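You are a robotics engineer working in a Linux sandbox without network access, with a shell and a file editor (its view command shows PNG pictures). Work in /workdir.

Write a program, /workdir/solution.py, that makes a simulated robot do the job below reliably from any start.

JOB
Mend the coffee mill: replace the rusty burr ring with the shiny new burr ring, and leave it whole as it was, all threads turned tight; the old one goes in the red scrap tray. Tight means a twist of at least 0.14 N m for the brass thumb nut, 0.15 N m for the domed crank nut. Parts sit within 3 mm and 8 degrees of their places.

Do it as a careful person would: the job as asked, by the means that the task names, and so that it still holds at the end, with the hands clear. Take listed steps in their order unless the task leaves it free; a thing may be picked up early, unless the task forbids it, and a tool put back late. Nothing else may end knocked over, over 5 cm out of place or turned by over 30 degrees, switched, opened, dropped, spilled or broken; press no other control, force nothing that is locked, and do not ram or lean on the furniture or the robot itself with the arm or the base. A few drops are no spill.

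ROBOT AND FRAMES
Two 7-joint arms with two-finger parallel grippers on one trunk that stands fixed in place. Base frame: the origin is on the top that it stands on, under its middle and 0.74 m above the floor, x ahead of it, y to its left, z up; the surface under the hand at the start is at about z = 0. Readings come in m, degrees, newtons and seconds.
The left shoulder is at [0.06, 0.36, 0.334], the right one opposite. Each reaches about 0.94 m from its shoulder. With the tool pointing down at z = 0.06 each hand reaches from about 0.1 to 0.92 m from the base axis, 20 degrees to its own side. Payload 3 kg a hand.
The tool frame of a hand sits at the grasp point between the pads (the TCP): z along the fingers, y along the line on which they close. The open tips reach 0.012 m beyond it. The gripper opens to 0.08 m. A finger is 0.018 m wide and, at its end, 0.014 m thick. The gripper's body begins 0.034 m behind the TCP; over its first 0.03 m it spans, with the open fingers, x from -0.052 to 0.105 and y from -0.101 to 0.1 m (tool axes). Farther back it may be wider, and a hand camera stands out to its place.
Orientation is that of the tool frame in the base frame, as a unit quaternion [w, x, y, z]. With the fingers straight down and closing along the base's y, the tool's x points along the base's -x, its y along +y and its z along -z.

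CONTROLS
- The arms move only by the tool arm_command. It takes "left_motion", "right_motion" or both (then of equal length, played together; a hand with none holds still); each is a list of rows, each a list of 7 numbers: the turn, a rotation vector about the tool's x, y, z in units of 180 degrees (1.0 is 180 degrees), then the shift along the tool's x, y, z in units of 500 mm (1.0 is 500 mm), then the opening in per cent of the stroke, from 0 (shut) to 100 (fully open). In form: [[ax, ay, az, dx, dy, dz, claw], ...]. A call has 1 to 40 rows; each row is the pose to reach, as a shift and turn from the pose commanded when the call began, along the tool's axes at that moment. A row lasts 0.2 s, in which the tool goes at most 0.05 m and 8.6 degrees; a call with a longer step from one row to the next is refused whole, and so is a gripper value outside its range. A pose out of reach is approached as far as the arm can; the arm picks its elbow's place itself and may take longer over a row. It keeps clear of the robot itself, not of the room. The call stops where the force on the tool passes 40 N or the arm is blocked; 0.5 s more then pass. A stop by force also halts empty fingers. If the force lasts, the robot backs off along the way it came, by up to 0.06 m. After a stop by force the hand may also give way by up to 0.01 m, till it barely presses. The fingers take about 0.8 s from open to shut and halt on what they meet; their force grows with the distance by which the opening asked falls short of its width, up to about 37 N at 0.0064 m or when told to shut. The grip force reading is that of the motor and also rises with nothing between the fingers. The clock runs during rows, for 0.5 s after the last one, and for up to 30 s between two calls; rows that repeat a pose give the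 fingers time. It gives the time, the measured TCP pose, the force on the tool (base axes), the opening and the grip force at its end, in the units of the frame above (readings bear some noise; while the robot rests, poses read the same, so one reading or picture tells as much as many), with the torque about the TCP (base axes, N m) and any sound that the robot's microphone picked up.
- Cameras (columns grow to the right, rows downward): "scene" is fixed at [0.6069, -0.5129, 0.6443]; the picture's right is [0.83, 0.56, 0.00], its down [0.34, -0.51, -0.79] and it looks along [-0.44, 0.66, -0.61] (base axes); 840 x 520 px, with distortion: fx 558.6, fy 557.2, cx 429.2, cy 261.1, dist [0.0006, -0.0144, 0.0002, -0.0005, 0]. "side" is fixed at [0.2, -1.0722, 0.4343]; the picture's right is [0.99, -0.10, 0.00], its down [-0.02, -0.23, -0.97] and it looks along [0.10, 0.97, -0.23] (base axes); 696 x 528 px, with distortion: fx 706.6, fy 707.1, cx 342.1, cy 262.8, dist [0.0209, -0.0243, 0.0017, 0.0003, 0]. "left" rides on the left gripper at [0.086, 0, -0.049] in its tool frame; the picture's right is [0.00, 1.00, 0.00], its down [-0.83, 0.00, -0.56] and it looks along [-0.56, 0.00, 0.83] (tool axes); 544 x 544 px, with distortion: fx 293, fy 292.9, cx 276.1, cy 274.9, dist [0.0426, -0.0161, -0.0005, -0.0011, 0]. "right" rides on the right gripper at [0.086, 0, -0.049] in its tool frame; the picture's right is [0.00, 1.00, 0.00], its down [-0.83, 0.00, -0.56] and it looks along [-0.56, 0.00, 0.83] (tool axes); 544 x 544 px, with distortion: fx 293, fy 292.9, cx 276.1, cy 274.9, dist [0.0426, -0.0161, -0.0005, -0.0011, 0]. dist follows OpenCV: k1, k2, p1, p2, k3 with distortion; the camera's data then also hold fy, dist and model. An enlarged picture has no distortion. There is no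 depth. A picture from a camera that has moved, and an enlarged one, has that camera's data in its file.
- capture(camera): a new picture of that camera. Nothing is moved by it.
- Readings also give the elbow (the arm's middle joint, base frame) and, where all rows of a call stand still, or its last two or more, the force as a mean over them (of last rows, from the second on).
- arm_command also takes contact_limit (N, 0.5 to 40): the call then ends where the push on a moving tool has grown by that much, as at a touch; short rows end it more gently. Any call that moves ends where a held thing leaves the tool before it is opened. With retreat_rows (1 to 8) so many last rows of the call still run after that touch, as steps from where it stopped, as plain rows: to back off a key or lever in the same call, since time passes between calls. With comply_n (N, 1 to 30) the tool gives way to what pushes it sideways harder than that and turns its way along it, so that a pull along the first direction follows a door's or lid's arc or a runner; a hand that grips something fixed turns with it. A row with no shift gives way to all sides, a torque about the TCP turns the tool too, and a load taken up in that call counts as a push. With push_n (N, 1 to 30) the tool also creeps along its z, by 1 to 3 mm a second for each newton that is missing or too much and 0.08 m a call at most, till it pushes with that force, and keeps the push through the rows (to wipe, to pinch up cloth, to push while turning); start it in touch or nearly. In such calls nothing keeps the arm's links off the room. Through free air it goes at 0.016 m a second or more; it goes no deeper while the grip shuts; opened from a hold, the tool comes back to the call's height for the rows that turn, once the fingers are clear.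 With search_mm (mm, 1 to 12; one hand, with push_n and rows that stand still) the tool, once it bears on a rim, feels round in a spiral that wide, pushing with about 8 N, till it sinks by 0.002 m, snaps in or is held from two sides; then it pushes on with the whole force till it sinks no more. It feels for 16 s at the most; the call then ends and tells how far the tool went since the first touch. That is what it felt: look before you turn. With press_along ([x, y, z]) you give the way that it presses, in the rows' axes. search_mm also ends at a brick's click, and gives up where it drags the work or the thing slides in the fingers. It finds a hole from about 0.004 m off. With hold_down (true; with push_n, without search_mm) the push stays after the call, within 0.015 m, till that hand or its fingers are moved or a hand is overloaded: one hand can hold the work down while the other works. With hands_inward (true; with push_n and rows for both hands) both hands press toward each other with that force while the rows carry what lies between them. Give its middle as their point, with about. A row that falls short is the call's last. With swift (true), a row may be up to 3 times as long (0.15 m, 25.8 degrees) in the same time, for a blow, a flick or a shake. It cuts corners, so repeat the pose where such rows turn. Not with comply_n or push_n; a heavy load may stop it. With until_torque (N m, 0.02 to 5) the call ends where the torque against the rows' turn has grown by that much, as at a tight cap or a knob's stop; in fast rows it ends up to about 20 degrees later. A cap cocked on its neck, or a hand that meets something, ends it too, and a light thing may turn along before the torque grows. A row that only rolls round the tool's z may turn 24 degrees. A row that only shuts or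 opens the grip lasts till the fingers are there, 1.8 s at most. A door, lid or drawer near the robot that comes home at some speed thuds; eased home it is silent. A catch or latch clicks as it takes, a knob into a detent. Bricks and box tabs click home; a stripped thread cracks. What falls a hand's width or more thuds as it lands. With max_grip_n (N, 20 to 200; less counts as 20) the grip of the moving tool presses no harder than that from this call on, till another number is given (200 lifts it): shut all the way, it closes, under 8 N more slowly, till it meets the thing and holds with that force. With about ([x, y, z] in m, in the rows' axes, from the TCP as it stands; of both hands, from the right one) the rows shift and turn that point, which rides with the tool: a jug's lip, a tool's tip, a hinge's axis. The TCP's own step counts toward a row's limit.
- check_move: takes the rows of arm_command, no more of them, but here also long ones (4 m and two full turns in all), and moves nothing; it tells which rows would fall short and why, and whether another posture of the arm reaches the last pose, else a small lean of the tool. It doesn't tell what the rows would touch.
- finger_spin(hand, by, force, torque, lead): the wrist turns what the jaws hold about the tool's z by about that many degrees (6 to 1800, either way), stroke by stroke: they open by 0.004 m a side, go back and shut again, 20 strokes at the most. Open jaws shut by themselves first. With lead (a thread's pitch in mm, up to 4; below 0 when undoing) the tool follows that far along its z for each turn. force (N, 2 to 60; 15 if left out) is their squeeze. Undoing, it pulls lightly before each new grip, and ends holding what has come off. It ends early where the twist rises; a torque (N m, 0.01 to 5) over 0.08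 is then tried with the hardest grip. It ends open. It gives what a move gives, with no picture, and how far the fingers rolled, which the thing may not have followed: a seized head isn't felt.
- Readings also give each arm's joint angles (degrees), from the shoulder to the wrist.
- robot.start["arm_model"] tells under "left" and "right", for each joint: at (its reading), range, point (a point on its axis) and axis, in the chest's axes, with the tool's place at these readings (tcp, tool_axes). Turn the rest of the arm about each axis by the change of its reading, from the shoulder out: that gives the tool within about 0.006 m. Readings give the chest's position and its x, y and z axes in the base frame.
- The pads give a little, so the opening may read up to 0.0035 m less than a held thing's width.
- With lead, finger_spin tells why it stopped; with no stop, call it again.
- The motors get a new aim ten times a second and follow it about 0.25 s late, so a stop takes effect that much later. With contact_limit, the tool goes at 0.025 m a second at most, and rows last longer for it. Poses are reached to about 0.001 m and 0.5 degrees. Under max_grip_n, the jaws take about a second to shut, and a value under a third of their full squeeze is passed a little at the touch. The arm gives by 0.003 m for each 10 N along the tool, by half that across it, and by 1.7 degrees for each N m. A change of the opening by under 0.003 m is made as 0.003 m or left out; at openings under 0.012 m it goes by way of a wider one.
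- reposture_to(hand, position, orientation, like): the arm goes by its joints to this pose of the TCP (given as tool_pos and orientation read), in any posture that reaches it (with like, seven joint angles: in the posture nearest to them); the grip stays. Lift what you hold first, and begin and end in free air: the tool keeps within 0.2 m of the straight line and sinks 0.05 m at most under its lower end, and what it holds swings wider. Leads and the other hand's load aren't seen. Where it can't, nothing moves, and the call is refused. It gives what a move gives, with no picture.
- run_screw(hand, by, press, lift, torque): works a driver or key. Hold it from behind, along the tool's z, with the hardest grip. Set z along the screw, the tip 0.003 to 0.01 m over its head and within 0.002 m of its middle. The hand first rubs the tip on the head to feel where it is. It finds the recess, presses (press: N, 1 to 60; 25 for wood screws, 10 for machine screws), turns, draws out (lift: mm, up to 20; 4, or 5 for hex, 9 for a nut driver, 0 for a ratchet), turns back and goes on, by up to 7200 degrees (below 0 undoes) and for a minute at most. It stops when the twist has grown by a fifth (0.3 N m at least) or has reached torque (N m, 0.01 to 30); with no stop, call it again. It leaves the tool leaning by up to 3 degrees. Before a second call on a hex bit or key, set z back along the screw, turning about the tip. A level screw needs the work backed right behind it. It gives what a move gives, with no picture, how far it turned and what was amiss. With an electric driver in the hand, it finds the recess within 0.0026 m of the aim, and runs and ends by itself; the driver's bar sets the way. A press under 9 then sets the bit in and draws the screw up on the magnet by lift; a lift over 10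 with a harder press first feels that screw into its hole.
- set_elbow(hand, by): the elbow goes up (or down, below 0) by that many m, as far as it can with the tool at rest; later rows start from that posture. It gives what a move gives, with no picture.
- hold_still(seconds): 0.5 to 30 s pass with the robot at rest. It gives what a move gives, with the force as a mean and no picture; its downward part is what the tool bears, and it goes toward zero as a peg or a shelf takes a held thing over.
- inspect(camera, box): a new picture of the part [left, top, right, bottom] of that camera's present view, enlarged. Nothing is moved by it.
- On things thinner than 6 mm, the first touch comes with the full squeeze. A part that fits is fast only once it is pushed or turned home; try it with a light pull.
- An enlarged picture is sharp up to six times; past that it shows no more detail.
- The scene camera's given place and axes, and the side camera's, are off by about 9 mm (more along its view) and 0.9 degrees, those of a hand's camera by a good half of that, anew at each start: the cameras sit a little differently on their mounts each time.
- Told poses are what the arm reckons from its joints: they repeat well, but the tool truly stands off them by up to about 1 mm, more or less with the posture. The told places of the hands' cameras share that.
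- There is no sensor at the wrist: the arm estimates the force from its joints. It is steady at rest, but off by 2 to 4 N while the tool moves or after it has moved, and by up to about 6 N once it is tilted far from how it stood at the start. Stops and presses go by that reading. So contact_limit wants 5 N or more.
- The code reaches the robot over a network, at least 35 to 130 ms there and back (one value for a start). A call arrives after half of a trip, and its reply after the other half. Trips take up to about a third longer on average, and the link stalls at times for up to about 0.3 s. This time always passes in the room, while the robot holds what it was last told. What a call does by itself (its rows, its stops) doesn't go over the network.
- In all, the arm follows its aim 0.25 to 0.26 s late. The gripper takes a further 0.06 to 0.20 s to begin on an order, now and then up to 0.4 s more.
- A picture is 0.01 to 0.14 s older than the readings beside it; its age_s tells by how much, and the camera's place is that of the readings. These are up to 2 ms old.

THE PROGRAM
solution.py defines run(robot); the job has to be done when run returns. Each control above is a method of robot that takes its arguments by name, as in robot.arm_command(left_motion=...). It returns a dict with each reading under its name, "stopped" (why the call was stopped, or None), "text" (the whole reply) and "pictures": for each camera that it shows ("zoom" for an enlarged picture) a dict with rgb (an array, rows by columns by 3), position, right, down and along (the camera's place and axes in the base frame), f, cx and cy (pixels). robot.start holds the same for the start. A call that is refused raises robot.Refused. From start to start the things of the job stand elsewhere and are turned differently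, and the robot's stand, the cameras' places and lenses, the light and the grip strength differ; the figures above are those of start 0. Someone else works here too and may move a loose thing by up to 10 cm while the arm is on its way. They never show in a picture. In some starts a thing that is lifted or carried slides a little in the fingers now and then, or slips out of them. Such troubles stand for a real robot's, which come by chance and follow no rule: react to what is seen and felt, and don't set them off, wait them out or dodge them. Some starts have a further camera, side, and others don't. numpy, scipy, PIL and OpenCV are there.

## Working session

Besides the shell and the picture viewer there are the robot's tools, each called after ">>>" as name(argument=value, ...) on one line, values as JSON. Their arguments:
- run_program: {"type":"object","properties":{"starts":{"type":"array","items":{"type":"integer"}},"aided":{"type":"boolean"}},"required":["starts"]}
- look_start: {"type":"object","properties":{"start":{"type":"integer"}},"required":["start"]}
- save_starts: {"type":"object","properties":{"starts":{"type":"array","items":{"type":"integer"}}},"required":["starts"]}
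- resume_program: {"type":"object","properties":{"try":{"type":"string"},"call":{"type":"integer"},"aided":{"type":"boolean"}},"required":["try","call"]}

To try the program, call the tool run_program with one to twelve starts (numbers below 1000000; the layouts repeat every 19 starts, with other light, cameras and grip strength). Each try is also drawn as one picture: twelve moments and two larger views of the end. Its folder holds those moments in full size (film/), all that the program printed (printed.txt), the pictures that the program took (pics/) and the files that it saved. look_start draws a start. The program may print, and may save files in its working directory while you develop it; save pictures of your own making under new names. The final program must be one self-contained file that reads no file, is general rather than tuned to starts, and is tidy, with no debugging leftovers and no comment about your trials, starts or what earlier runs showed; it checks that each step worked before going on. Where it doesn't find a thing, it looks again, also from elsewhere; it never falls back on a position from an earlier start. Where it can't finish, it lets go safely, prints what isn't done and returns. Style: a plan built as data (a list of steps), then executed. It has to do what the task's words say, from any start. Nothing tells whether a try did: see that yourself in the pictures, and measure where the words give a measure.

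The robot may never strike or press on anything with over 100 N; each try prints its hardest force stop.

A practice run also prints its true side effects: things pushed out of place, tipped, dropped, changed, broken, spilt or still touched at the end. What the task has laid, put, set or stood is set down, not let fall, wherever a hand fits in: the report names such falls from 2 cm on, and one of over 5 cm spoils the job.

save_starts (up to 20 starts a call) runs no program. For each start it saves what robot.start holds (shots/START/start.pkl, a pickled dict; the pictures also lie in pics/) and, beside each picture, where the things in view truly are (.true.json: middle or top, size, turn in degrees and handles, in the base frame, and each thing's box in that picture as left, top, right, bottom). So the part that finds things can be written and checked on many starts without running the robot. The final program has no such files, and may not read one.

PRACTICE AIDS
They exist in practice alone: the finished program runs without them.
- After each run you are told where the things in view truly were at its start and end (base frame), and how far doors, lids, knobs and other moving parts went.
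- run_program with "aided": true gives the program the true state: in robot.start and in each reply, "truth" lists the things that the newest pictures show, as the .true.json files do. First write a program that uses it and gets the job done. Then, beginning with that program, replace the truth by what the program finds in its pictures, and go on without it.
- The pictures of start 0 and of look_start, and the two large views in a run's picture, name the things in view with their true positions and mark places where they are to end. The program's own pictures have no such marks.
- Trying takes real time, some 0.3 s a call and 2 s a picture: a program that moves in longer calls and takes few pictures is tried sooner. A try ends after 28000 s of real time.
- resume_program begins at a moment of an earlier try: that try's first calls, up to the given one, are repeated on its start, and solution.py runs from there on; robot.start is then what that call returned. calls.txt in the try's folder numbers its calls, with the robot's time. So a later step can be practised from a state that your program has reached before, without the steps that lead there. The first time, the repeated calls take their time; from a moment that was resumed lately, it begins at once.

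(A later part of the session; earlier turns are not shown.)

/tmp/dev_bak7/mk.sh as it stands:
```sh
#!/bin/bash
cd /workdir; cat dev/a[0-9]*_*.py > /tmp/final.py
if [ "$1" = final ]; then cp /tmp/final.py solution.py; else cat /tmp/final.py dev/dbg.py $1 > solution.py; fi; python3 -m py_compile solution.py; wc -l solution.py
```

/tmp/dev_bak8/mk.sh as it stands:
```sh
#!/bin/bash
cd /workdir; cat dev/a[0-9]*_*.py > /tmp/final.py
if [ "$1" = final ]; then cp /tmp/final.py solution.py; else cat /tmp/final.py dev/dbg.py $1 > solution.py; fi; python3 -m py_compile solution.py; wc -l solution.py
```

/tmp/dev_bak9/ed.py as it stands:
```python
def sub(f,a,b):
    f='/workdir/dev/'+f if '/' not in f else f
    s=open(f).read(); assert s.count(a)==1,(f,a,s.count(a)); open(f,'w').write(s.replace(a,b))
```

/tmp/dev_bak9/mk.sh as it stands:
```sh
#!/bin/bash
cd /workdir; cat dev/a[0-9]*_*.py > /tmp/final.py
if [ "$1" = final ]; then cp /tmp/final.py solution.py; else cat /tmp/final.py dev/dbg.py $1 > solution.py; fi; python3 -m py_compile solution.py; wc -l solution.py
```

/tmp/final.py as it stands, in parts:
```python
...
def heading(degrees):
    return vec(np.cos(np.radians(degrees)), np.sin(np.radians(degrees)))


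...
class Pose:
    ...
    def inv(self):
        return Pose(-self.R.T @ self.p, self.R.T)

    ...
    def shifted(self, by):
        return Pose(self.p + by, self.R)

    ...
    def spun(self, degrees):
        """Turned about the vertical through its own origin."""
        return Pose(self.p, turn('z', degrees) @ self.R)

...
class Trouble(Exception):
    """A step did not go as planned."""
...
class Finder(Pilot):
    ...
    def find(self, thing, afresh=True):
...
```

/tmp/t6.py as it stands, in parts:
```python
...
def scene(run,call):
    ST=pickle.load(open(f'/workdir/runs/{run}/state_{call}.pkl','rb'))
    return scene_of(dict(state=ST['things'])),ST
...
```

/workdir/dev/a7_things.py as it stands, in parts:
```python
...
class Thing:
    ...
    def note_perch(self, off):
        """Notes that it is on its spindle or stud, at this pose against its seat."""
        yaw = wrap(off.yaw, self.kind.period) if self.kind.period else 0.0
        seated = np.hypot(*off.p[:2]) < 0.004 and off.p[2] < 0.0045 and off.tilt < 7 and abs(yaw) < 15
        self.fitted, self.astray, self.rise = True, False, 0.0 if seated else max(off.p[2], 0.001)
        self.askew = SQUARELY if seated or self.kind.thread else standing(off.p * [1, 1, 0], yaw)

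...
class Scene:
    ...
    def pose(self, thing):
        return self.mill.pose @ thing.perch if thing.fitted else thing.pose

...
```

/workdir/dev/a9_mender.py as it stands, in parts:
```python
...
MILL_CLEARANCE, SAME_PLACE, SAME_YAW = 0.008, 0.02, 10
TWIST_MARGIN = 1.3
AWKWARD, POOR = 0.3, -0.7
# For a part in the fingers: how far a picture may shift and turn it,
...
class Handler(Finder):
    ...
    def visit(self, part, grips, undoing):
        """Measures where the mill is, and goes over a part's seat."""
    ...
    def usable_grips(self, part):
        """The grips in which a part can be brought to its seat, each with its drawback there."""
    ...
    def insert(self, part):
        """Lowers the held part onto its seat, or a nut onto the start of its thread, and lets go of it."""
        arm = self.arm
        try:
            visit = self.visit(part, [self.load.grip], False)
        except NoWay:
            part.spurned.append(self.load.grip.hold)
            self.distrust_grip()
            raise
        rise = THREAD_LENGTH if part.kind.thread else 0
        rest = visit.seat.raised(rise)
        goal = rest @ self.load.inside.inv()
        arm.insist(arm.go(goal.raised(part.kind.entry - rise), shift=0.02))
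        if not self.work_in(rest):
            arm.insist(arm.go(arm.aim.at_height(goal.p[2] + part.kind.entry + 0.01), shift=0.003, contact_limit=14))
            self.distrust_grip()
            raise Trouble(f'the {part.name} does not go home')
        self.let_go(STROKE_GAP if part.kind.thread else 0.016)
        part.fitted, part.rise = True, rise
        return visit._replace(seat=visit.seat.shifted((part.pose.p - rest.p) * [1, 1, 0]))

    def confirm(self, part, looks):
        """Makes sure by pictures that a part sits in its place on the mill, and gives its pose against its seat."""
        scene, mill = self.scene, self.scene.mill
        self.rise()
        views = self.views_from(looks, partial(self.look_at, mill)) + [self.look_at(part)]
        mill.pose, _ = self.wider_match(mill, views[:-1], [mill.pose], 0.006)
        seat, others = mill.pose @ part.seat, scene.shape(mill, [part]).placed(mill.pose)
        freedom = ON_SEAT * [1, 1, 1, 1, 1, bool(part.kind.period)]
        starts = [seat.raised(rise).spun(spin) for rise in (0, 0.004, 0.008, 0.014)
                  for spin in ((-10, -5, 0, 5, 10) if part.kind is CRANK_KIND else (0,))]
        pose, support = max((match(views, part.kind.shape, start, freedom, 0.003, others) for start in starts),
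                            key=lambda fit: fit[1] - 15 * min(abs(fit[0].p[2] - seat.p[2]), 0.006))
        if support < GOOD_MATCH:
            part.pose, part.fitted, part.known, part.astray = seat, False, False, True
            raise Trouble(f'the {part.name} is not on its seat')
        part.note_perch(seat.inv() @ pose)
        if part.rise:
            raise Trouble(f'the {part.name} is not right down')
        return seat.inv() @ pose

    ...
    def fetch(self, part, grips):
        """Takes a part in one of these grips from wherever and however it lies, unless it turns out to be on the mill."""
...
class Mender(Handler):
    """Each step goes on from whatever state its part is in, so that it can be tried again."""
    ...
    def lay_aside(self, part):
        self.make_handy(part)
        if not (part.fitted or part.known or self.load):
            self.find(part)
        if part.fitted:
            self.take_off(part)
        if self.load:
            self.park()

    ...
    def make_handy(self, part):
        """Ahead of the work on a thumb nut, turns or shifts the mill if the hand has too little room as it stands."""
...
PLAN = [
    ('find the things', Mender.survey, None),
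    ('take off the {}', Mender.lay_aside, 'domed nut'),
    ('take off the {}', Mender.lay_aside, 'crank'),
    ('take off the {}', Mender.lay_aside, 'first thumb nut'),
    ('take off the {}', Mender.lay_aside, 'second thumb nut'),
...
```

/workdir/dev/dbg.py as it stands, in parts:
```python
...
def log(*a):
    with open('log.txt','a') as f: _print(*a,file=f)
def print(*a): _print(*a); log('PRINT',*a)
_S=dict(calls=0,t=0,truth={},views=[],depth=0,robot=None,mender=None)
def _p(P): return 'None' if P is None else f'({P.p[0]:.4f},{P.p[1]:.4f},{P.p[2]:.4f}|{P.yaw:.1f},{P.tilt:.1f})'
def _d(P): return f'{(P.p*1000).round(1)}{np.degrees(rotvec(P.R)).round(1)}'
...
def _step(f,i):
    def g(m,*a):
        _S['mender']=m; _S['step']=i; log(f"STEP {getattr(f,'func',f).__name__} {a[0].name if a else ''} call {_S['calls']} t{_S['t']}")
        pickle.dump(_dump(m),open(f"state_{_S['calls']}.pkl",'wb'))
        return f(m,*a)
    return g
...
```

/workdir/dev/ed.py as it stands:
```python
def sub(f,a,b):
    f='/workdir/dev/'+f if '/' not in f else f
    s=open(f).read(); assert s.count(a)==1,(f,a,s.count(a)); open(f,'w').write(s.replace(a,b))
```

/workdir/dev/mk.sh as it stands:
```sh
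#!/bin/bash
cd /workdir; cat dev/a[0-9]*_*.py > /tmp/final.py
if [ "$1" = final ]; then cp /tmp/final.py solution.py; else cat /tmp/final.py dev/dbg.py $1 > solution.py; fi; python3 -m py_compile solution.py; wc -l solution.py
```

```bash
cd /workdir && python3 - <<'E'
exec(open('/workdir/dev/ed.py').read())
sub('a7_things.py',"self.fitted, self.astray, self.rise = True, False, 0.0 if seated else max(off.p[2], 0.001)",
 "self.fitted, self.known, self.astray, self.rise = True, True, False, 0.0 if seated else max(off.p[2], 0.001)")
sub('a9_mender.py',"TWIST_MARGIN = 1.3\n","TWIST_MARGIN, NUT_ASIDE = 1.3, 0.004\n")
sub('a9_mender.py',"""        part.fitted, part.rise = True, rise
        return visit._replace(seat=visit.seat.shifted((part.pose.p - rest.p) * [1, 1, 0]))
""","""        part.fitted, part.rise, aside = True, rise, (part.pose.p - rest.p) * [1, 1, 0]
        if part.kind.thread and np.linalg.norm(aside) > NUT_ASIDE:
            part.known = False
            raise Trouble(f'the {part.name} went down beside its aim')
        return visit._replace(seat=visit.seat.shifted(aside))
""")
sub('a9_mender.py',"""            part.pose, part.fitted, part.known, part.astray = seat, False, False, True
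""","""            part.pose, part.fitted, part.known, part.astray, mill.known = seat, False, False, True, False
""")
sub('a9_mender.py',"""        self.make_handy(part)
        if not (part.fitted or self.load):
            self.fetch(part, self.usable_grips(part))
""","""        self.make_handy(part)
        if part.fitted and not part.known:
            self.confirm(part, self.visit(part, part.kind.grips, False).looks[::-1])
        if not (part.fitted or self.load):
            self.fetch(part, self.usable_grips(part))
""")
E
cat > dev/pert.py <<'E'

# test: the believed pose of the mill is spoiled, and every nut takes the way of doubt
NUT_ASIDE=0.0
_sd=Mender.screw_down; _N=[0]
def _sd2(s,nut,*a):
    r=_sd(s,nut,*a); _N[0]+=1
    if _N[0] in (1,2):
        m=s.scene.mill; log('SPOIL',_p(m.pose)); m.pose=m.pose.shifted(0.02*heading(70+130*_N[0])).spun(16*(-1)**_N[0])
    return r
Mender.screw_down=_sd2
_sv=Mender.survey
def _survey(m):
    _sv(m); mill=m.scene.mill; true=mill.pose
    for k,(d,w,y) in enumerate([(0.02,0,16),(0.02,120,-16),(0.02,240,16),(0.012,60,-10),(0.03,200,25),(0.015,300,0)]):
        mill.pose=true.shifted(d*heading(w)).spun(y)
        try: m.find(mill)
        except Trouble as e: print('FIND',e)
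        print('FIND',k,_d(true.inv()@mill.pose),_S['last'])
    mill.pose=true; mill.known=True
PLAN[0]=(PLAN[0][0],_step(_survey,0),None)
E
bash dev/mk.sh dev/pert.py
```

```text
2170 solution.py
```

>>> run_program(starts=[249,250], aided=true)

```text
start 249: the program ran to its end; ended at 1652 s after 873 calls; force stops 0; side effects: none; picture: runs/082_start249/film.png
truly, at the start (base frame, m): coffee mill box middle [0.399, 0.042, 0.087], turned -89.0 degrees; grounds drawer middle [0.383, 0.042, 0.031], turned -89.0 degrees; shiny new burr ring middle [0.293, -0.081, 0.011], turned -68.0 degrees; copper hopper middle [0.399, 0.042, 0.118], turned -44.0 degrees; mill crank middle [0.4, 0.002, 0.166], turned -89.0 degrees; brass thumb nut middle [0.448, -0.005, 0.103], turned -89.0 degrees; brass thumb nut middle [0.35, 0.089, 0.103], turned -89.0 degrees; domed crank nut middle [0.399, 0.042, 0.171], turned -89.0 degrees; rusty burr ring middle [0.399, 0.042, 0.093], turned -89.0 degrees; scrap top [0.176, -0.129, 0.004], turned -72.0 degrees; leaflet middle [0.603, 0.057, 0.133], turned -86.0 degrees
truly, at the end (base frame, m): coffee mill box middle [0.399, 0.044, 0.087], turned -90.0 degrees; grounds drawer middle [0.383, 0.044, 0.031], turned -90.0 degrees; shiny new burr ring middle [0.399, 0.043, 0.093], turned 91.0 degrees; copper hopper middle [0.399, 0.044, 0.118], turned -45.0 degrees; mill crank middle [0.399, 0.003, 0.166], turned -89.0 degrees; brass thumb nut middle [0.446, -0.005, 0.103], turned -171.0 degrees; brass thumb nut middle [0.351, 0.092, 0.103], turned -135.0 degrees; domed crank nut middle [0.399, 0.044, 0.17], turned -175.0 degrees; rusty burr ring middle [0.175, -0.129, 0.015], turned -150.0 degrees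; scrap top [0.176, -0.129, 0.004], turned -72.0 degrees
FIND 0 [ 0.1 -0.6  0. ][0.  0.  0.1] ([54], 0.8)
FIND 1 [ 0.2 -0.4  0. ][0.  0.  0.1] ([69], 0.78)
FIND 2 [-0.1 -0.6  0. ][0.  0.  0.1] ([84], 0.79)
FIND 3 [-0.1 -0.6  0. ][0.  0.  0.1] ([89], 0.79)
FIND 4 [ 0.4 -0.7  0. ][0. 0. 0.] ([104], 0.8)
FIND 5 [ 0.3 -0.6  0. ][0.  0.  0.1] ([109], 0.8)
To screw on the first thumb nut: the first thumb nut went down beside its aim
To screw on the first thumb nut: the first thumb nut is not right down
To screw on the first thumb nut: the first thumb nut is not on its seat
To screw on the first thumb nut: the first thumb nut is not on its seat
To screw on the second thumb nut: the second thumb nut went down beside its aim
To screw on the second thumb nut: the second thumb nut is not right down
To screw on the domed nut: the domed nut went down beside its aim
To screw on the domed nut: the domed nut is not right down
The mill is mended.

start 250: the program ran to its end; ended at 1632 s after 885 calls; force stops 0; side effects: none; picture: runs/082_start250/film.png
truly, at the start (base frame, m): coffee mill box middle [0.275, 0.17, 0.087], turned -64.0 degrees; grounds drawer middle [0.26, 0.163, 0.031], turned -64.0 degrees; shiny new burr ring middle [0.262, -0.001, 0.011], turned 11.0 degrees; copper hopper middle [0.275, 0.17, 0.118], turned -19.0 degrees; mill crank middle [0.292, 0.134, 0.166], turned -64.0 degrees; brass thumb nut middle [0.339, 0.148, 0.103], turned -64.0 degrees; brass thumb nut middle [0.211, 0.192, 0.103], turned -64.0 degrees; domed crank nut middle [0.275, 0.17, 0.171], turned -64.0 degrees; rusty burr ring middle [0.275, 0.17, 0.093], turned -64.0 degrees; scrap top [0.176, -0.197, 0.004], turned -63.0 degrees; leaflet middle [0.49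, 0.045, 0.133], turned -92.0 degrees
truly, at the end (base frame, m): coffee mill box middle [0.274, 0.171, 0.087], turned -68.0 degrees; grounds drawer middle [0.261, 0.165, 0.031], turned -68.0 degrees; shiny new burr ring middle [0.275, 0.17, 0.093], turned 113.0 degrees; copper hopper middle [0.275, 0.171, 0.118], turned -22.0 degrees; mill crank middle [0.291, 0.134, 0.165], turned -66.0 degrees; brass thumb nut middle [0.337, 0.144, 0.103], turned -149.0 degrees; brass thumb nut middle [0.212, 0.197, 0.103], turned 137.0 degrees; domed crank nut middle [0.274, 0.171, 0.17], turned -87.0 degrees; rusty burr ring middle [0.176, -0.196, 0.015], turned 60.0 degrees; scrap top [0.176, -0.197, 0.004], turned -63.0 degrees
FIND 0 [-0.3 -0.8  0. ][0. 0. 0.] ([54], 0.75)
FIND 1 [-0.4 -1.   0. ][0.  0.  0.1] ([69], 0.74)
FIND 2 [-0.5 -1.1  0. ][0. 0. 0.] ([84], 0.74)
FIND 3 [-0.3 -0.7  0. ][0.  0.  0.1] ([89], 0.74)
FIND 4 [-0.2 -1.1  0. ][0. 0. 0.] ([104], 0.74)
FIND 5 [-0.2 -1.3  0. ][0.  0.  0.1] ([109], 0.73)
To screw on the first thumb nut: the first thumb nut went down beside its aim
To screw on the first thumb nut: the first thumb nut is not right down
To screw on the first thumb nut: the first thumb nut is not on its seat
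To screw on the first thumb nut: the first thumb nut is not on its seat
To screw on the second thumb nut: the second thumb nut went down beside its aim
To screw on the second thumb nut: the second thumb nut is not right down
To screw on the domed nut: the domed nut went down beside its aim
To screw on the domed nut: the domed nut is not right down
The mill is mended.
```

```bash
cd /workdir && bash dev/mk.sh final && awk 'length>130{print FILENAME": "FNR": "length}' solution.py; cp solution.py /tmp/solution_v083.py; rm -rf /tmp/dev_bak10; cp -r dev /tmp/dev_bak10; diff /tmp/solution_v076.py solution.py; grep -n "open(\|pickle\|import " solution.py
```

```text
2054 solution.py
880c880
<         self.fitted, self.astray, self.rise = True, False, 0.0 if seated else max(off.p[2], 0.001)
---
>         self.fitted, self.known, self.astray, self.rise = True, True, False, 0.0 if seated else max(off.p[2], 0.001)
1328c1328
< TWIST_MARGIN = 1.3
---
> TWIST_MARGIN, NUT_ASIDE = 1.3, 0.004
1636,1637c1636,1640
<         part.fitted, part.rise = True, rise
<         return visit._replace(seat=visit.seat.shifted((part.pose.p - rest.p) * [1, 1, 0]))
---
>         part.fitted, part.rise, aside = True, rise, (part.pose.p - rest.p) * [1, 1, 0]
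>         if part.kind.thread and np.linalg.norm(aside) > NUT_ASIDE:
>             part.known = False
>             raise Trouble(f'the {part.name} went down beside its aim')
>         return visit._replace(seat=visit.seat.shifted(aside))
1652c1655
<             part.pose, part.fitted, part.known, part.astray = seat, False, False, True
---
>             part.pose, part.fitted, part.known, part.astray, mill.known = seat, False, False, True, False
1916a1920,1921
>         if part.fitted and not part.known:
>             self.confirm(part, self.visit(part, part.kind.grips, False).looks[::-1])
2:from collections import namedtuple
3:from contextlib import suppress
4:from functools import cached_property, partial
5:from itertools import product
7:import cv2
8:import numpy as np
9:from scipy.spatial import ConvexHull
10:from scipy.spatial.transform import Rotation
```

>>> run_program(starts=[255,256,257,258,259,260,261,262,263,264])

```text
start 255: the program ran to its end; ended at 1245 s after 606 calls; force stops 0; side effects: none; picture: runs/083_start255/film.png
truly, at the start (base frame, m): coffee mill box middle [0.259, 0.105, 0.087], turned -108.0 degrees; grounds drawer middle [0.244, 0.109, 0.031], turned -108.0 degrees; shiny new burr ring middle [0.14, -0.045, 0.011], turned 103.0 degrees; copper hopper middle [0.259, 0.105, 0.118], turned -63.0 degrees; mill crank middle [0.247, 0.066, 0.166], turned -108.0 degrees; brass thumb nut middle [0.29, 0.044, 0.103], turned -108.0 degrees; brass thumb nut middle [0.228, 0.165, 0.103], turned -108.0 degrees; domed crank nut middle [0.259, 0.105, 0.171], turned -108.0 degrees; scrap top [0.316, -0.133, 0.004], turned -50.0 degrees; leaflet middle [0.567, 0.069, 0.133], turned -83.0 degrees
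truly, at the end (base frame, m): coffee mill box middle [0.258, 0.104, 0.087], turned -106.0 degrees; grounds drawer middle [0.244, 0.109, 0.031], turned -106.0 degrees; shiny new burr ring middle [0.258, 0.104, 0.093], turned -106.0 degrees; copper hopper middle [0.258, 0.104, 0.118], turned -61.0 degrees; mill crank middle [0.247, 0.065, 0.165], turned -105.0 degrees; brass thumb nut middle [0.291, 0.045, 0.103], turned 179.0 degrees; brass thumb nut middle [0.225, 0.164, 0.103], turned -160.0 degrees; domed crank nut middle [0.258, 0.104, 0.17], turned 171.0 degrees; rusty burr ring middle [0.316, -0.134, 0.015], turned -150.0 degrees; scrap top [0.316, -0.133, 0.004], turned -50.0 degrees
The mill is mended.

start 256: the program ran to its end; ended at 1301 s after 629 calls; force stops 0; side effects: none; picture: runs/083_start256/film.png
truly, at the start (base frame, m): coffee mill box middle [0.185, 0.121, 0.087], turned -42.0 degrees; grounds drawer middle [0.174, 0.109, 0.031], turned -42.0 degrees; shiny new burr ring middle [0.388, 0.109, 0.011], turned 154.0 degrees; copper hopper middle [0.185, 0.121, 0.118], turned 3.0 degrees; mill crank middle [0.214, 0.093, 0.166], turned -42.0 degrees; brass thumb nut middle [0.253, 0.124, 0.103], turned -42.0 degrees; brass thumb nut middle [0.117, 0.118, 0.103], turned -42.0 degrees; domed crank nut middle [0.185, 0.121, 0.171], turned -42.0 degrees; scrap top [0.251, -0.158, 0.004], turned -53.0 degrees; leaflet middle [0.573, 0.0, 0.133], turned -83.0 degrees
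truly, at the end (base frame, m): coffee mill box middle [0.183, 0.121, 0.087], turned -42.0 degrees; grounds drawer middle [0.173, 0.11, 0.031], turned -42.0 degrees; shiny new burr ring middle [0.183, 0.121, 0.093], turned -42.0 degrees; copper hopper middle [0.183, 0.121, 0.118], turned 4.0 degrees; mill crank middle [0.213, 0.094, 0.166], turned -42.0 degrees; brass thumb nut middle [0.251, 0.125, 0.103], turned 54.0 degrees; brass thumb nut middle [0.115, 0.117, 0.103], turned -88.0 degrees; domed crank nut middle [0.183, 0.121, 0.17], turned 142.0 degrees; rusty burr ring middle [0.25, -0.16, 0.015], turned 30.0 degrees; scrap top [0.251, -0.158, 0.004], turned -53.0 degrees
To screw on the domed nut: the domed nut is not where it was
The mill is mended.

start 257: the program ran to its end; ended at 1281 s after 615 calls; force stops 0; side effects: none; picture: runs/083_start257/film.png
truly, at the start (base frame, m): coffee mill box middle [0.136, 0.149, 0.087], turned -107.0 degrees; grounds drawer middle [0.121, 0.154, 0.031], turned -107.0 degrees; shiny new burr ring middle [0.194, -0.026, 0.011], turned 159.0 degrees; copper hopper middle [0.136, 0.149, 0.118], turned -62.0 degrees; mill crank middle [0.125, 0.11, 0.166], turned -107.0 degrees; brass thumb nut middle [0.169, 0.09, 0.103], turned -107.0 degrees; brass thumb nut middle [0.104, 0.209, 0.103], turned -107.0 degrees; domed crank nut middle [0.136, 0.149, 0.171], turned -107.0 degrees; rusty burr ring middle [0.136, 0.149, 0.093], turned -107.0 degrees; scrap top [0.382, 0.053, 0.004], turned -77.0 degrees; leaflet middle [0.598, 0.022, 0.133], turned -83.0 degrees; red scrap tray middle [0.382, 0.053, 0.011], turned -77.0 degrees
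truly, at the end (base frame, m): coffee mill box middle [0.131, 0.144, 0.087], turned -106.0 degrees; grounds drawer middle [0.117, 0.149, 0.031], turned -107.0 degrees; shiny new burr ring middle [0.131, 0.144, 0.093], turned 74.0 degrees; copper hopper middle [0.132, 0.145, 0.118], turned -61.0 degrees; mill crank middle [0.12, 0.105, 0.166], turned -106.0 degrees; brass thumb nut middle [0.164, 0.085, 0.103], turned -166.0 degrees; brass thumb nut middle [0.098, 0.204, 0.103], turned -162.0 degrees; domed crank nut middle [0.131, 0.144, 0.17], turned 146.0 degrees; rusty burr ring middle [0.381, 0.054, 0.015], turned 60.0 degrees; scrap top [0.382, 0.053, 0.004], turned -77.0 degrees; leaflet middle [0.598, 0.022, 0.133], turned -83.0 degrees
The mill is mended.

start 258: the program ran to its end; ended at 1349 s after 606 calls; force stops 0; side effects: none; picture: runs/083_start258/film.png
truly, at the start (base frame, m): coffee mill box middle [0.271, 0.345, 0.087], turned -133.0 degrees; grounds drawer middle [0.26, 0.356, 0.031], turned -133.0 degrees; shiny new burr ring middle [0.381, 0.139, 0.011], turned 0.0 degrees; copper hopper middle [0.271, 0.345, 0.118], turned -88.0 degrees; mill crank middle [0.244, 0.316, 0.166], turned -133.0 degrees; brass thumb nut middle [0.274, 0.277, 0.103], turned -133.0 degrees; brass thumb nut middle [0.269, 0.413, 0.103], turned -133.0 degrees; domed crank nut middle [0.271, 0.345, 0.171], turned -133.0 degrees; rusty burr ring middle [0.271, 0.345, 0.093], turned -133.0 degrees; scrap top [0.168, 0.023, 0.004], turned -121.0 degrees; leaflet middle [0.562, 0.236, 0.133], turned -94.0 degrees
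truly, at the end (base frame, m): coffee mill box middle [0.271, 0.343, 0.087], turned -133.0 degrees; grounds drawer middle [0.26, 0.354, 0.031], turned -133.0 degrees; shiny new burr ring middle [0.272, 0.343, 0.093], turned -133.0 degrees; copper hopper middle [0.272, 0.344, 0.118], turned -88.0 degrees; mill crank middle [0.244, 0.313, 0.165], turned -132.0 degrees; brass thumb nut middle [0.274, 0.275, 0.103], turned 124.0 degrees; brass thumb nut middle [0.269, 0.411, 0.103], turned 155.0 degrees; domed crank nut middle [0.271, 0.343, 0.17], turned 135.0 degrees; rusty burr ring middle [0.167, 0.023, 0.015], turned -120.0 degrees; scrap top [0.168, 0.023, 0.004], turned -121.0 degrees
To fit the new burr ring: the right arm was stopped: stopped in row 3 (right hand): the held thing left the tool; the commanded pose is now the measured one
The mill is mended.

start 259: the program ran to its end; ended at 1364 s after 670 calls; force stops 0; side effects: none; picture: runs/083_start259/film.png
truly, at the start (base frame, m): coffee mill box middle [0.178, 0.181, 0.087], turned -112.0 degrees; grounds drawer middle [0.163, 0.187, 0.031], turned -112.0 degrees; shiny new burr ring middle [0.316, -0.047, 0.011], turned -126.0 degrees; copper hopper middle [0.178, 0.181, 0.118], turned -67.0 degrees; mill crank middle [0.162, 0.143, 0.166], turned -112.0 degrees; brass thumb nut middle [0.204, 0.118, 0.103], turned -112.0 degrees; brass thumb nut middle [0.151, 0.243, 0.103], turned -112.0 degrees; domed crank nut middle [0.178, 0.181, 0.171], turned -112.0 degrees; rusty burr ring middle [0.178, 0.181, 0.093], turned -112.0 degrees; scrap top [0.062, -0.169, 0.004], turned 40.0 degrees; leaflet middle [0.517, -0.033, 0.133], turned -79.0 degrees
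truly, at the end (base frame, m): coffee mill box middle [0.177, 0.179, 0.087], turned -111.0 degrees; grounds drawer middle [0.163, 0.185, 0.031], turned -111.0 degrees; shiny new burr ring middle [0.177, 0.179, 0.093], turned -111.0 degrees; copper hopper middle [0.178, 0.179, 0.118], turned -66.0 degrees; mill crank middle [0.162, 0.142, 0.166], turned -112.0 degrees; brass thumb nut middle [0.205, 0.117, 0.103], turned 42.0 degrees; brass thumb nut middle [0.15, 0.241, 0.103], turned -3.0 degrees; domed crank nut middle [0.177, 0.179, 0.17], turned 142.0 degrees; rusty burr ring middle [0.061, -0.17, 0.015], turned -120.0 degrees; scrap top [0.062, -0.169, 0.004], turned 40.0 degrees
To screw on the second thumb nut: the fingers missed the second thumb nut
The mill is mended.

start 260: the program ran to its end; ended at 1227 s after 600 calls; force stops 0; side effects: none; picture: runs/083_start260/film.png
truly, at the start (base frame, m): coffee mill box middle [0.19, 0.123, 0.087], turned -107.0 degrees; grounds drawer middle [0.174, 0.128, 0.031], turned -107.0 degrees; shiny new burr ring middle [0.175, -0.058, 0.011], turned 72.0 degrees; copper hopper middle [0.19, 0.123, 0.118], turned -62.0 degrees; mill crank middle [0.178, 0.084, 0.166], turned -107.0 degrees; brass thumb nut middle [0.221, 0.063, 0.103], turned -107.0 degrees; brass thumb nut middle [0.158, 0.183, 0.103], turned -107.0 degrees; domed crank nut middle [0.19, 0.123, 0.171], turned -107.0 degrees; scrap top [0.35, -0.092, 0.004], turned 180.0 degrees; leaflet middle [0.574, 0.111, 0.133], turned -83.0 degrees; red scrap tray middle [0.35, -0.092, 0.011], turned 180.0 degrees
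truly, at the end (base frame, m): coffee mill box middle [0.19, 0.122, 0.087], turned -107.0 degrees; grounds drawer middle [0.175, 0.128, 0.031], turned -107.0 degrees; shiny new burr ring middle [0.19, 0.123, 0.093], turned 73.0 degrees; copper hopper middle [0.191, 0.123, 0.118], turned -62.0 degrees; mill crank middle [0.178, 0.084, 0.165], turned -107.0 degrees; brass thumb nut middle [0.222, 0.062, 0.103], turned -176.0 degrees; brass thumb nut middle [0.158, 0.183, 0.103], turned -175.0 degrees; domed crank nut middle [0.19, 0.122, 0.17], turned 162.0 degrees; rusty burr ring middle [0.35, -0.091, 0.015], turned -91.0 degrees; scrap top [0.35, -0.092, 0.004], turned 180.0 degrees
The mill is mended.

start 261: the program ran to its end; ended at 1384 s after 661 calls; force stops 0; side effects: none; picture: runs/083_start261/film.png
truly, at the start (base frame, m): coffee mill box middle [0.171, 0.028, 0.087], turned -64.0 degrees; grounds drawer middle [0.157, 0.021, 0.031], turned -64.0 degrees; shiny new burr ring middle [0.031, -0.101, 0.011], turned -47.0 degrees; copper hopper middle [0.171, 0.028, 0.118], turned -19.0 degrees; mill crank middle [0.189, -0.009, 0.166], turned -64.0 degrees; brass thumb nut middle [0.235, 0.006, 0.103], turned -64.0 degrees; brass thumb nut middle [0.106, 0.05, 0.103], turned -64.0 degrees; domed crank nut middle [0.171, 0.028, 0.171], turned -64.0 degrees; scrap top [0.394, 0.112, 0.004], turned 4.0 degrees; leaflet middle [0.62, 0.058, 0.133], turned -85.0 degrees; red scrap tray middle [0.394, 0.112, 0.011], turned 4.0 degrees
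truly, at the end (base frame, m): coffee mill box middle [0.169, 0.029, 0.087], turned -61.0 degrees; grounds drawer middle [0.156, 0.021, 0.031], turned -61.0 degrees; shiny new burr ring middle [0.169, 0.028, 0.093], turned 119.0 degrees; copper hopper middle [0.169, 0.029, 0.118], turned -17.0 degrees; mill crank middle [0.189, -0.007, 0.166], turned -60.0 degrees; brass thumb nut middle [0.234, 0.009, 0.103], turned 125.0 degrees; brass thumb nut middle [0.104, 0.048, 0.103], turned -121.0 degrees; domed crank nut middle [0.169, 0.029, 0.17], turned -158.0 degrees; rusty burr ring middle [0.394, 0.115, 0.015], turned -90.0 degrees; scrap top [0.394, 0.112, 0.004], turned 4.0 degrees; leaflet middle [0.62, 0.058, 0.133], turned -85.0 degrees
The mill is mended.

start 262: the program ran to its end; ended at 1259 s after 610 calls; force stops 0; side effects: none; picture: runs/083_start262/film.png
truly, at the start (base frame, m): coffee mill box middle [0.164, 0.184, 0.087], turned -132.0 degrees; grounds drawer middle [0.152, 0.194, 0.031], turned -132.0 degrees; shiny new burr ring middle [0.434, 0.063, 0.011], turned 35.0 degrees; copper hopper middle [0.164, 0.184, 0.118], turned -87.0 degrees; mill crank middle [0.137, 0.154, 0.166], turned -132.0 degrees; brass thumb nut middle [0.168, 0.116, 0.103], turned -132.0 degrees; brass thumb nut middle [0.16, 0.252, 0.103], turned -132.0 degrees; domed crank nut middle [0.164, 0.184, 0.171], turned -132.0 degrees; scrap top [0.207, -0.179, 0.004], turned 84.0 degrees; leaflet middle [0.601, -0.009, 0.133], turned -86.0 degrees
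truly, at the end (base frame, m): coffee mill box middle [0.16, 0.188, 0.087], turned -134.0 degrees; grounds drawer middle [0.148, 0.199, 0.031], turned -134.0 degrees; shiny new burr ring middle [0.159, 0.188, 0.093], turned -134.0 degrees; copper hopper middle [0.159, 0.187, 0.118], turned -89.0 degrees; mill crank middle [0.132, 0.158, 0.165], turned -134.0 degrees; brass thumb nut middle [0.161, 0.12, 0.103], turned -24.0 degrees; brass thumb nut middle [0.158, 0.256, 0.103], turned -28.0 degrees; domed crank nut middle [0.16, 0.188, 0.17], turned 35.0 degrees; rusty burr ring middle [0.206, -0.179, 0.015], turned 180.0 degrees; scrap top [0.207, -0.179, 0.004], turned 84.0 degrees
The mill is mended.

start 263: the program ran to its end; ended at 1183 s after 571 calls; force stops 0; side effects: none; picture: runs/083_start263/film.png
truly, at the start (base frame, m): coffee mill box middle [0.202, 0.122, 0.087], turned -97.0 degrees; grounds drawer middle [0.186, 0.124, 0.031], turned -97.0 degrees; shiny new burr ring middle [0.44, 0.043, 0.011], turned 176.0 degrees; copper hopper middle [0.202, 0.122, 0.118], turned -52.0 degrees; mill crank middle [0.197, 0.082, 0.166], turned -97.0 degrees; brass thumb nut middle [0.244, 0.068, 0.103], turned -97.0 degrees; brass thumb nut middle [0.161, 0.176, 0.103], turned -97.0 degrees; domed crank nut middle [0.202, 0.122, 0.171], turned -97.0 degrees; scrap top [0.374, -0.258, 0.004], turned 53.0 degrees; leaflet middle [0.613, 0.075, 0.133], turned -91.0 degrees; red scrap tray middle [0.374, -0.258, 0.011], turned 53.0 degrees
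truly, at the end (base frame, m): coffee mill box middle [0.201, 0.122, 0.087], turned -98.0 degrees; shiny new burr ring middle [0.201, 0.122, 0.093], turned 82.0 degrees; copper hopper middle [0.202, 0.122, 0.118], turned -53.0 degrees; mill crank middle [0.197, 0.082, 0.165], turned -96.0 degrees; brass thumb nut middle [0.242, 0.068, 0.103], turned -165.0 degrees; brass thumb nut middle [0.16, 0.176, 0.103], turned -113.0 degrees; domed crank nut middle [0.201, 0.122, 0.17], turned -179.0 degrees; rusty burr ring middle [0.375, -0.257, 0.015], turned 150.0 degrees; scrap top [0.374, -0.258, 0.004], turned 53.0 degrees
The mill is mended.

start 264: the program ran to its end; ended at 1291 s after 618 calls; force stops 0; side effects: none; picture: runs/083_start264/film.png
truly, at the start (base frame, m): coffee mill box middle [0.351, 0.201, 0.087], turned -64.0 degrees; grounds drawer middle [0.337, 0.194, 0.031], turned -64.0 degrees; shiny new burr ring middle [0.193, 0.225, 0.011], turned 117.0 degrees; copper hopper middle [0.351, 0.201, 0.118], turned -19.0 degrees; mill crank middle [0.369, 0.165, 0.166], turned -64.0 degrees; brass thumb nut middle [0.415, 0.179, 0.103], turned -64.0 degrees; brass thumb nut middle [0.287, 0.223, 0.103], turned -64.0 degrees; domed crank nut middle [0.351, 0.201, 0.171], turned -64.0 degrees; scrap top [0.298, -0.017, 0.004], turned -142.0 degrees; leaflet middle [0.617, 0.143, 0.133], turned -99.0 degrees
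truly, at the end (base frame, m): coffee mill box middle [0.351, 0.201, 0.087], turned -66.0 degrees; grounds drawer middle [0.337, 0.195, 0.031], turned -66.0 degrees; shiny new burr ring middle [0.351, 0.201, 0.093], turned -66.0 degrees; copper hopper middle [0.351, 0.201, 0.118], turned -20.0 degrees; mill crank middle [0.368, 0.164, 0.166], turned -66.0 degrees; brass thumb nut middle [0.415, 0.177, 0.103], turned 59.0 degrees; brass thumb nut middle [0.288, 0.225, 0.103], turned -136.0 degrees; domed crank nut middle [0.351, 0.201, 0.17], turned -153.0 degrees; rusty burr ring middle [0.298, -0.019, 0.015], turned -60.0 degrees; scrap top [0.298, -0.017, 0.004], turned -142.0 degrees
The mill is mended.
```

```bash
cd /workdir && cmp solution.py /tmp/solution_v083.py && ls runs/083_start255/film | tail -5; grep -n "#" solution.py | grep -iv "^[0-9]*:# ---" | head -60; grep -n "print(" solution.py; for s in 255 256 257 258 259 260 261 262 263 264; do echo -n "$s: finger_spin calls "; grep -c finger_spin runs/083_start$s/calls.txt; done; grep finger_spin runs/083_start255/calls.txt | cut -c1-260
```

```text
07_538s.png
08_747s.png
09_928s.png
10_1093s.png
11_1245s.png
800:# hold: the tool in the part's frame; fits: whether the part can go into the mill in this grip;
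801:# slide: how far the closing fingers push the part along the tool's y
803:# twist: what counts as tight (N m); floor: the rise under which the hand does not follow the nut down;
804:# sectors: (lowest, highest) tool yaws in the mill's frame that leave room for strokes
806:# How a fallen part is met. rests: the (tip, roll) in which it may lie, besides upright;
807:# handle: the piece by which it is taken then; point: where on that piece
809:# period: the turn after which it looks the same (0: round); spins: the turns that leave it as good as it was;
810:# entry: how far over its seat it is clear of the spindle or stud; play: how far over it it may be let go
907:        # Poses of the mill: as it was found, as it stood before it made way for a part, and where work on it went wrong
936:# inside: the part in the tool's frame; seen: the same as the last picture showed it
1040:# A rough match is all that can be had till the camera is set up
1046:# score: the evidence of each picture by itself; support: how well all of them agree on the pose
1176:    # ---- parts that have fallen
1254:    # ---- the first look round
1318:# (drawback, turn of the hand for a second look) and (drawback, sideways shift at the top of the way in)
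1330:# For a part in the fingers: how far a picture may shift and turn it,
1331:# and how much of that is taken for noise (the yaw's in m at its rim)
1335:# How the hand meets a seat: the part's pose there, its grip, the poses to look from and the sweep of a stroke
1337:# How well an arm gets at a loose part with some grips
1442:    # ---- the fingers
1512:    # ---- threads
1578:    # ---- off the mill and onto it
1662:    # ---- off the table and onto it
1765:    # ---- parts that are hard to get at
1877:# (drawback, shift, sweep)
1979:    # ---- when a step has gone wrong
2014:# (what the step does, how, the part that it is done to)
2047:                print(f'To {words.format(name)}: {trouble}')
2051:            print('Not done:', '; '.join(words.format(name) for words, _, name in PLAN[index:]))
2054:    print('The mill is mended.')
255: finger_spin calls 4
256: finger_spin calls 4
257: finger_spin calls 4
258: finger_spin calls 4
259: finger_spin calls 5
260: finger_spin calls 4
261: finger_spin calls 4
262: finger_spin calls 5
263: finger_spin calls 4
264: finger_spin calls 5
383 826.1 s finger_spin
436 963.4 s finger_spin
523 1136.5 s finger_spin
572 1214.0 s finger_spin
```

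View /workdir/runs/083_start258/film.png

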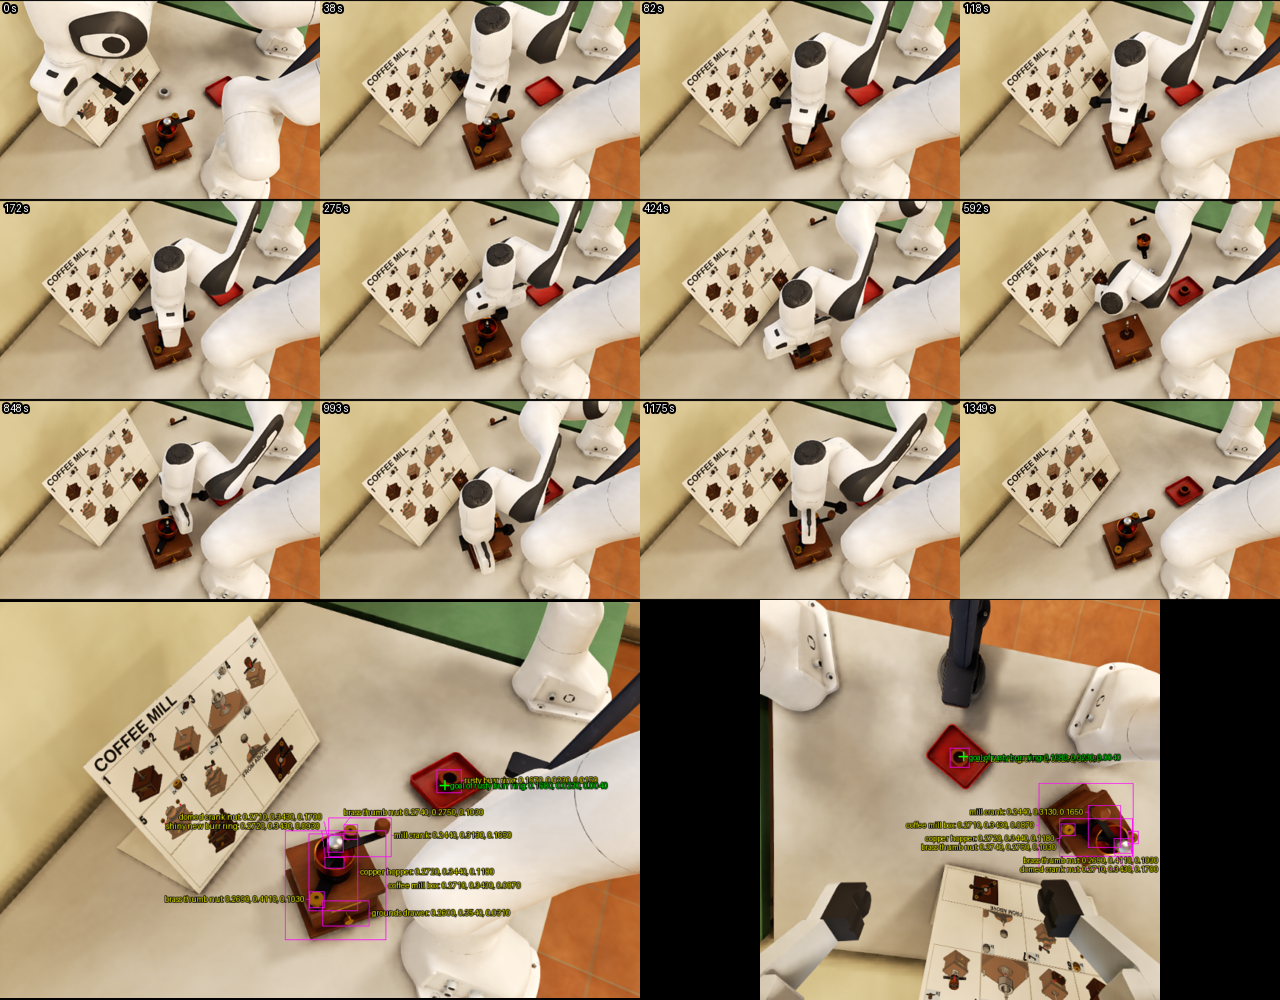

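```bash
cd /workdir && python3 - <<'E'
from PIL import Image, ImageDraw
W=Image.new('RGB',(5*400,2*400))
for i,s in enumerate(range(255,265)):
    im=Image.open(f'runs/083_start{s}/film.png').convert('RGB').crop((0,600,640,1000)).resize((400,250))
    im2=Image.open(f'runs/083_start{s}/film.png').convert('RGB').crop((960,400,1280,600)).resize((240,150))
    W.paste(im,(400*(i%5),400*(i//5))); W.paste(im2,(400*(i%5),400*(i//5)+250)); ImageDraw.Draw(W).text((400*(i%5)+260,400*(i//5)+300),str(s),fill='white')
W.save('/tmp/ends.png')
E
python3 -m py_compile solution.py && echo ok
```

```text
ok
```

View /tmp/ends.png

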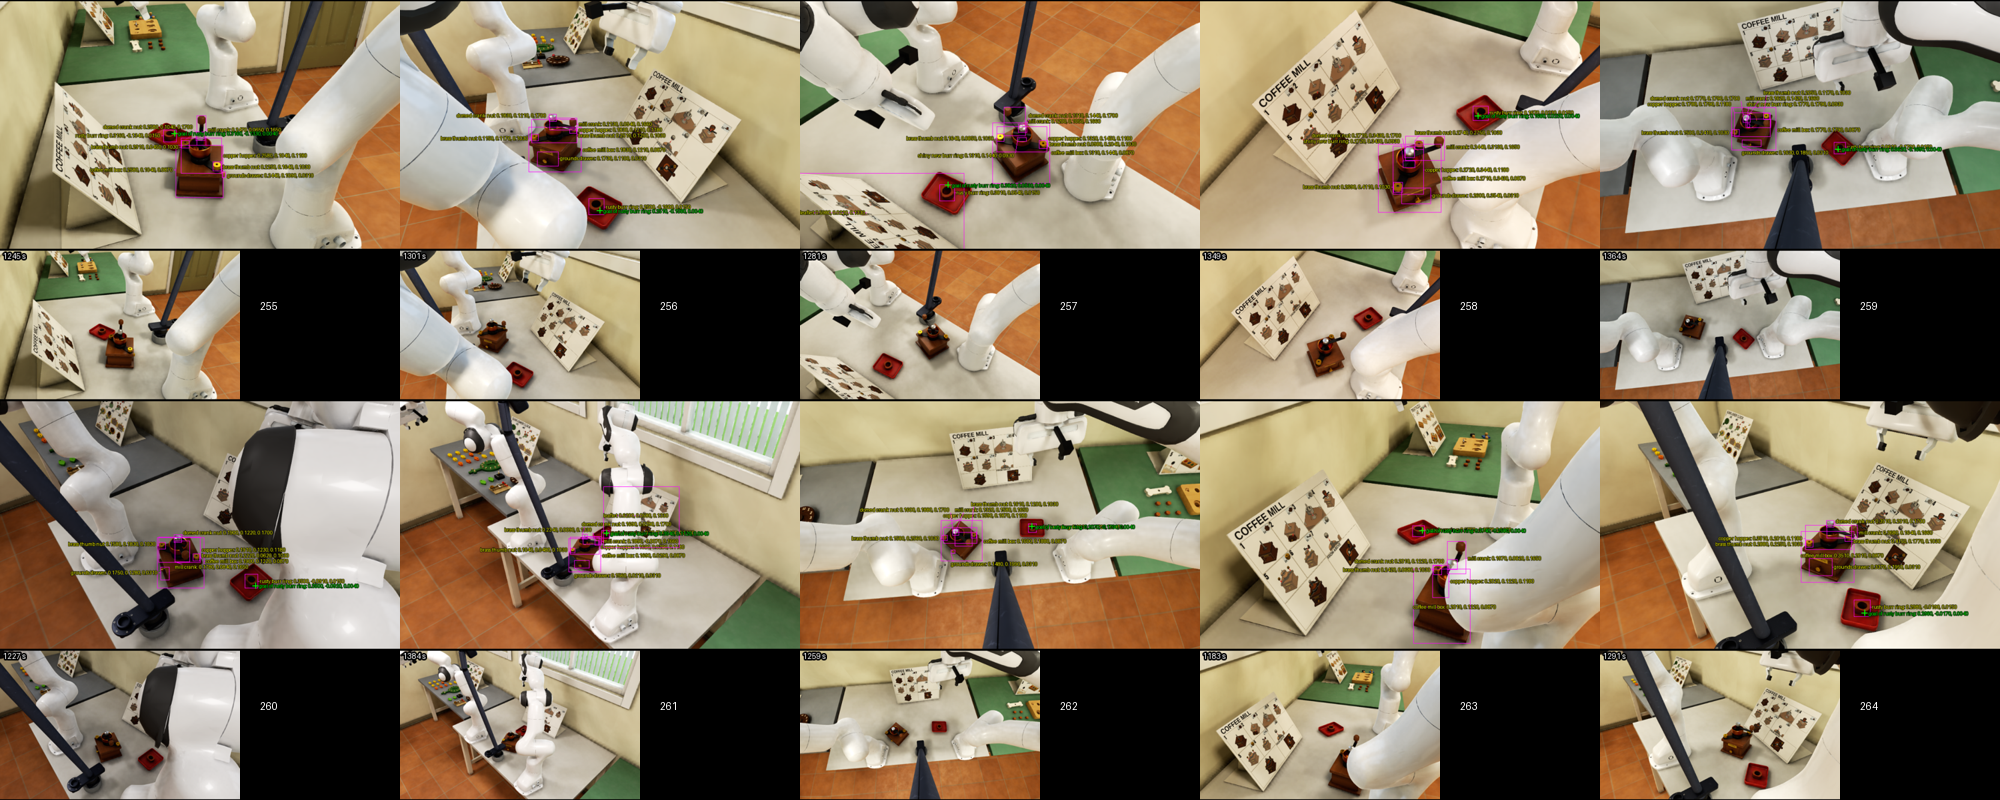

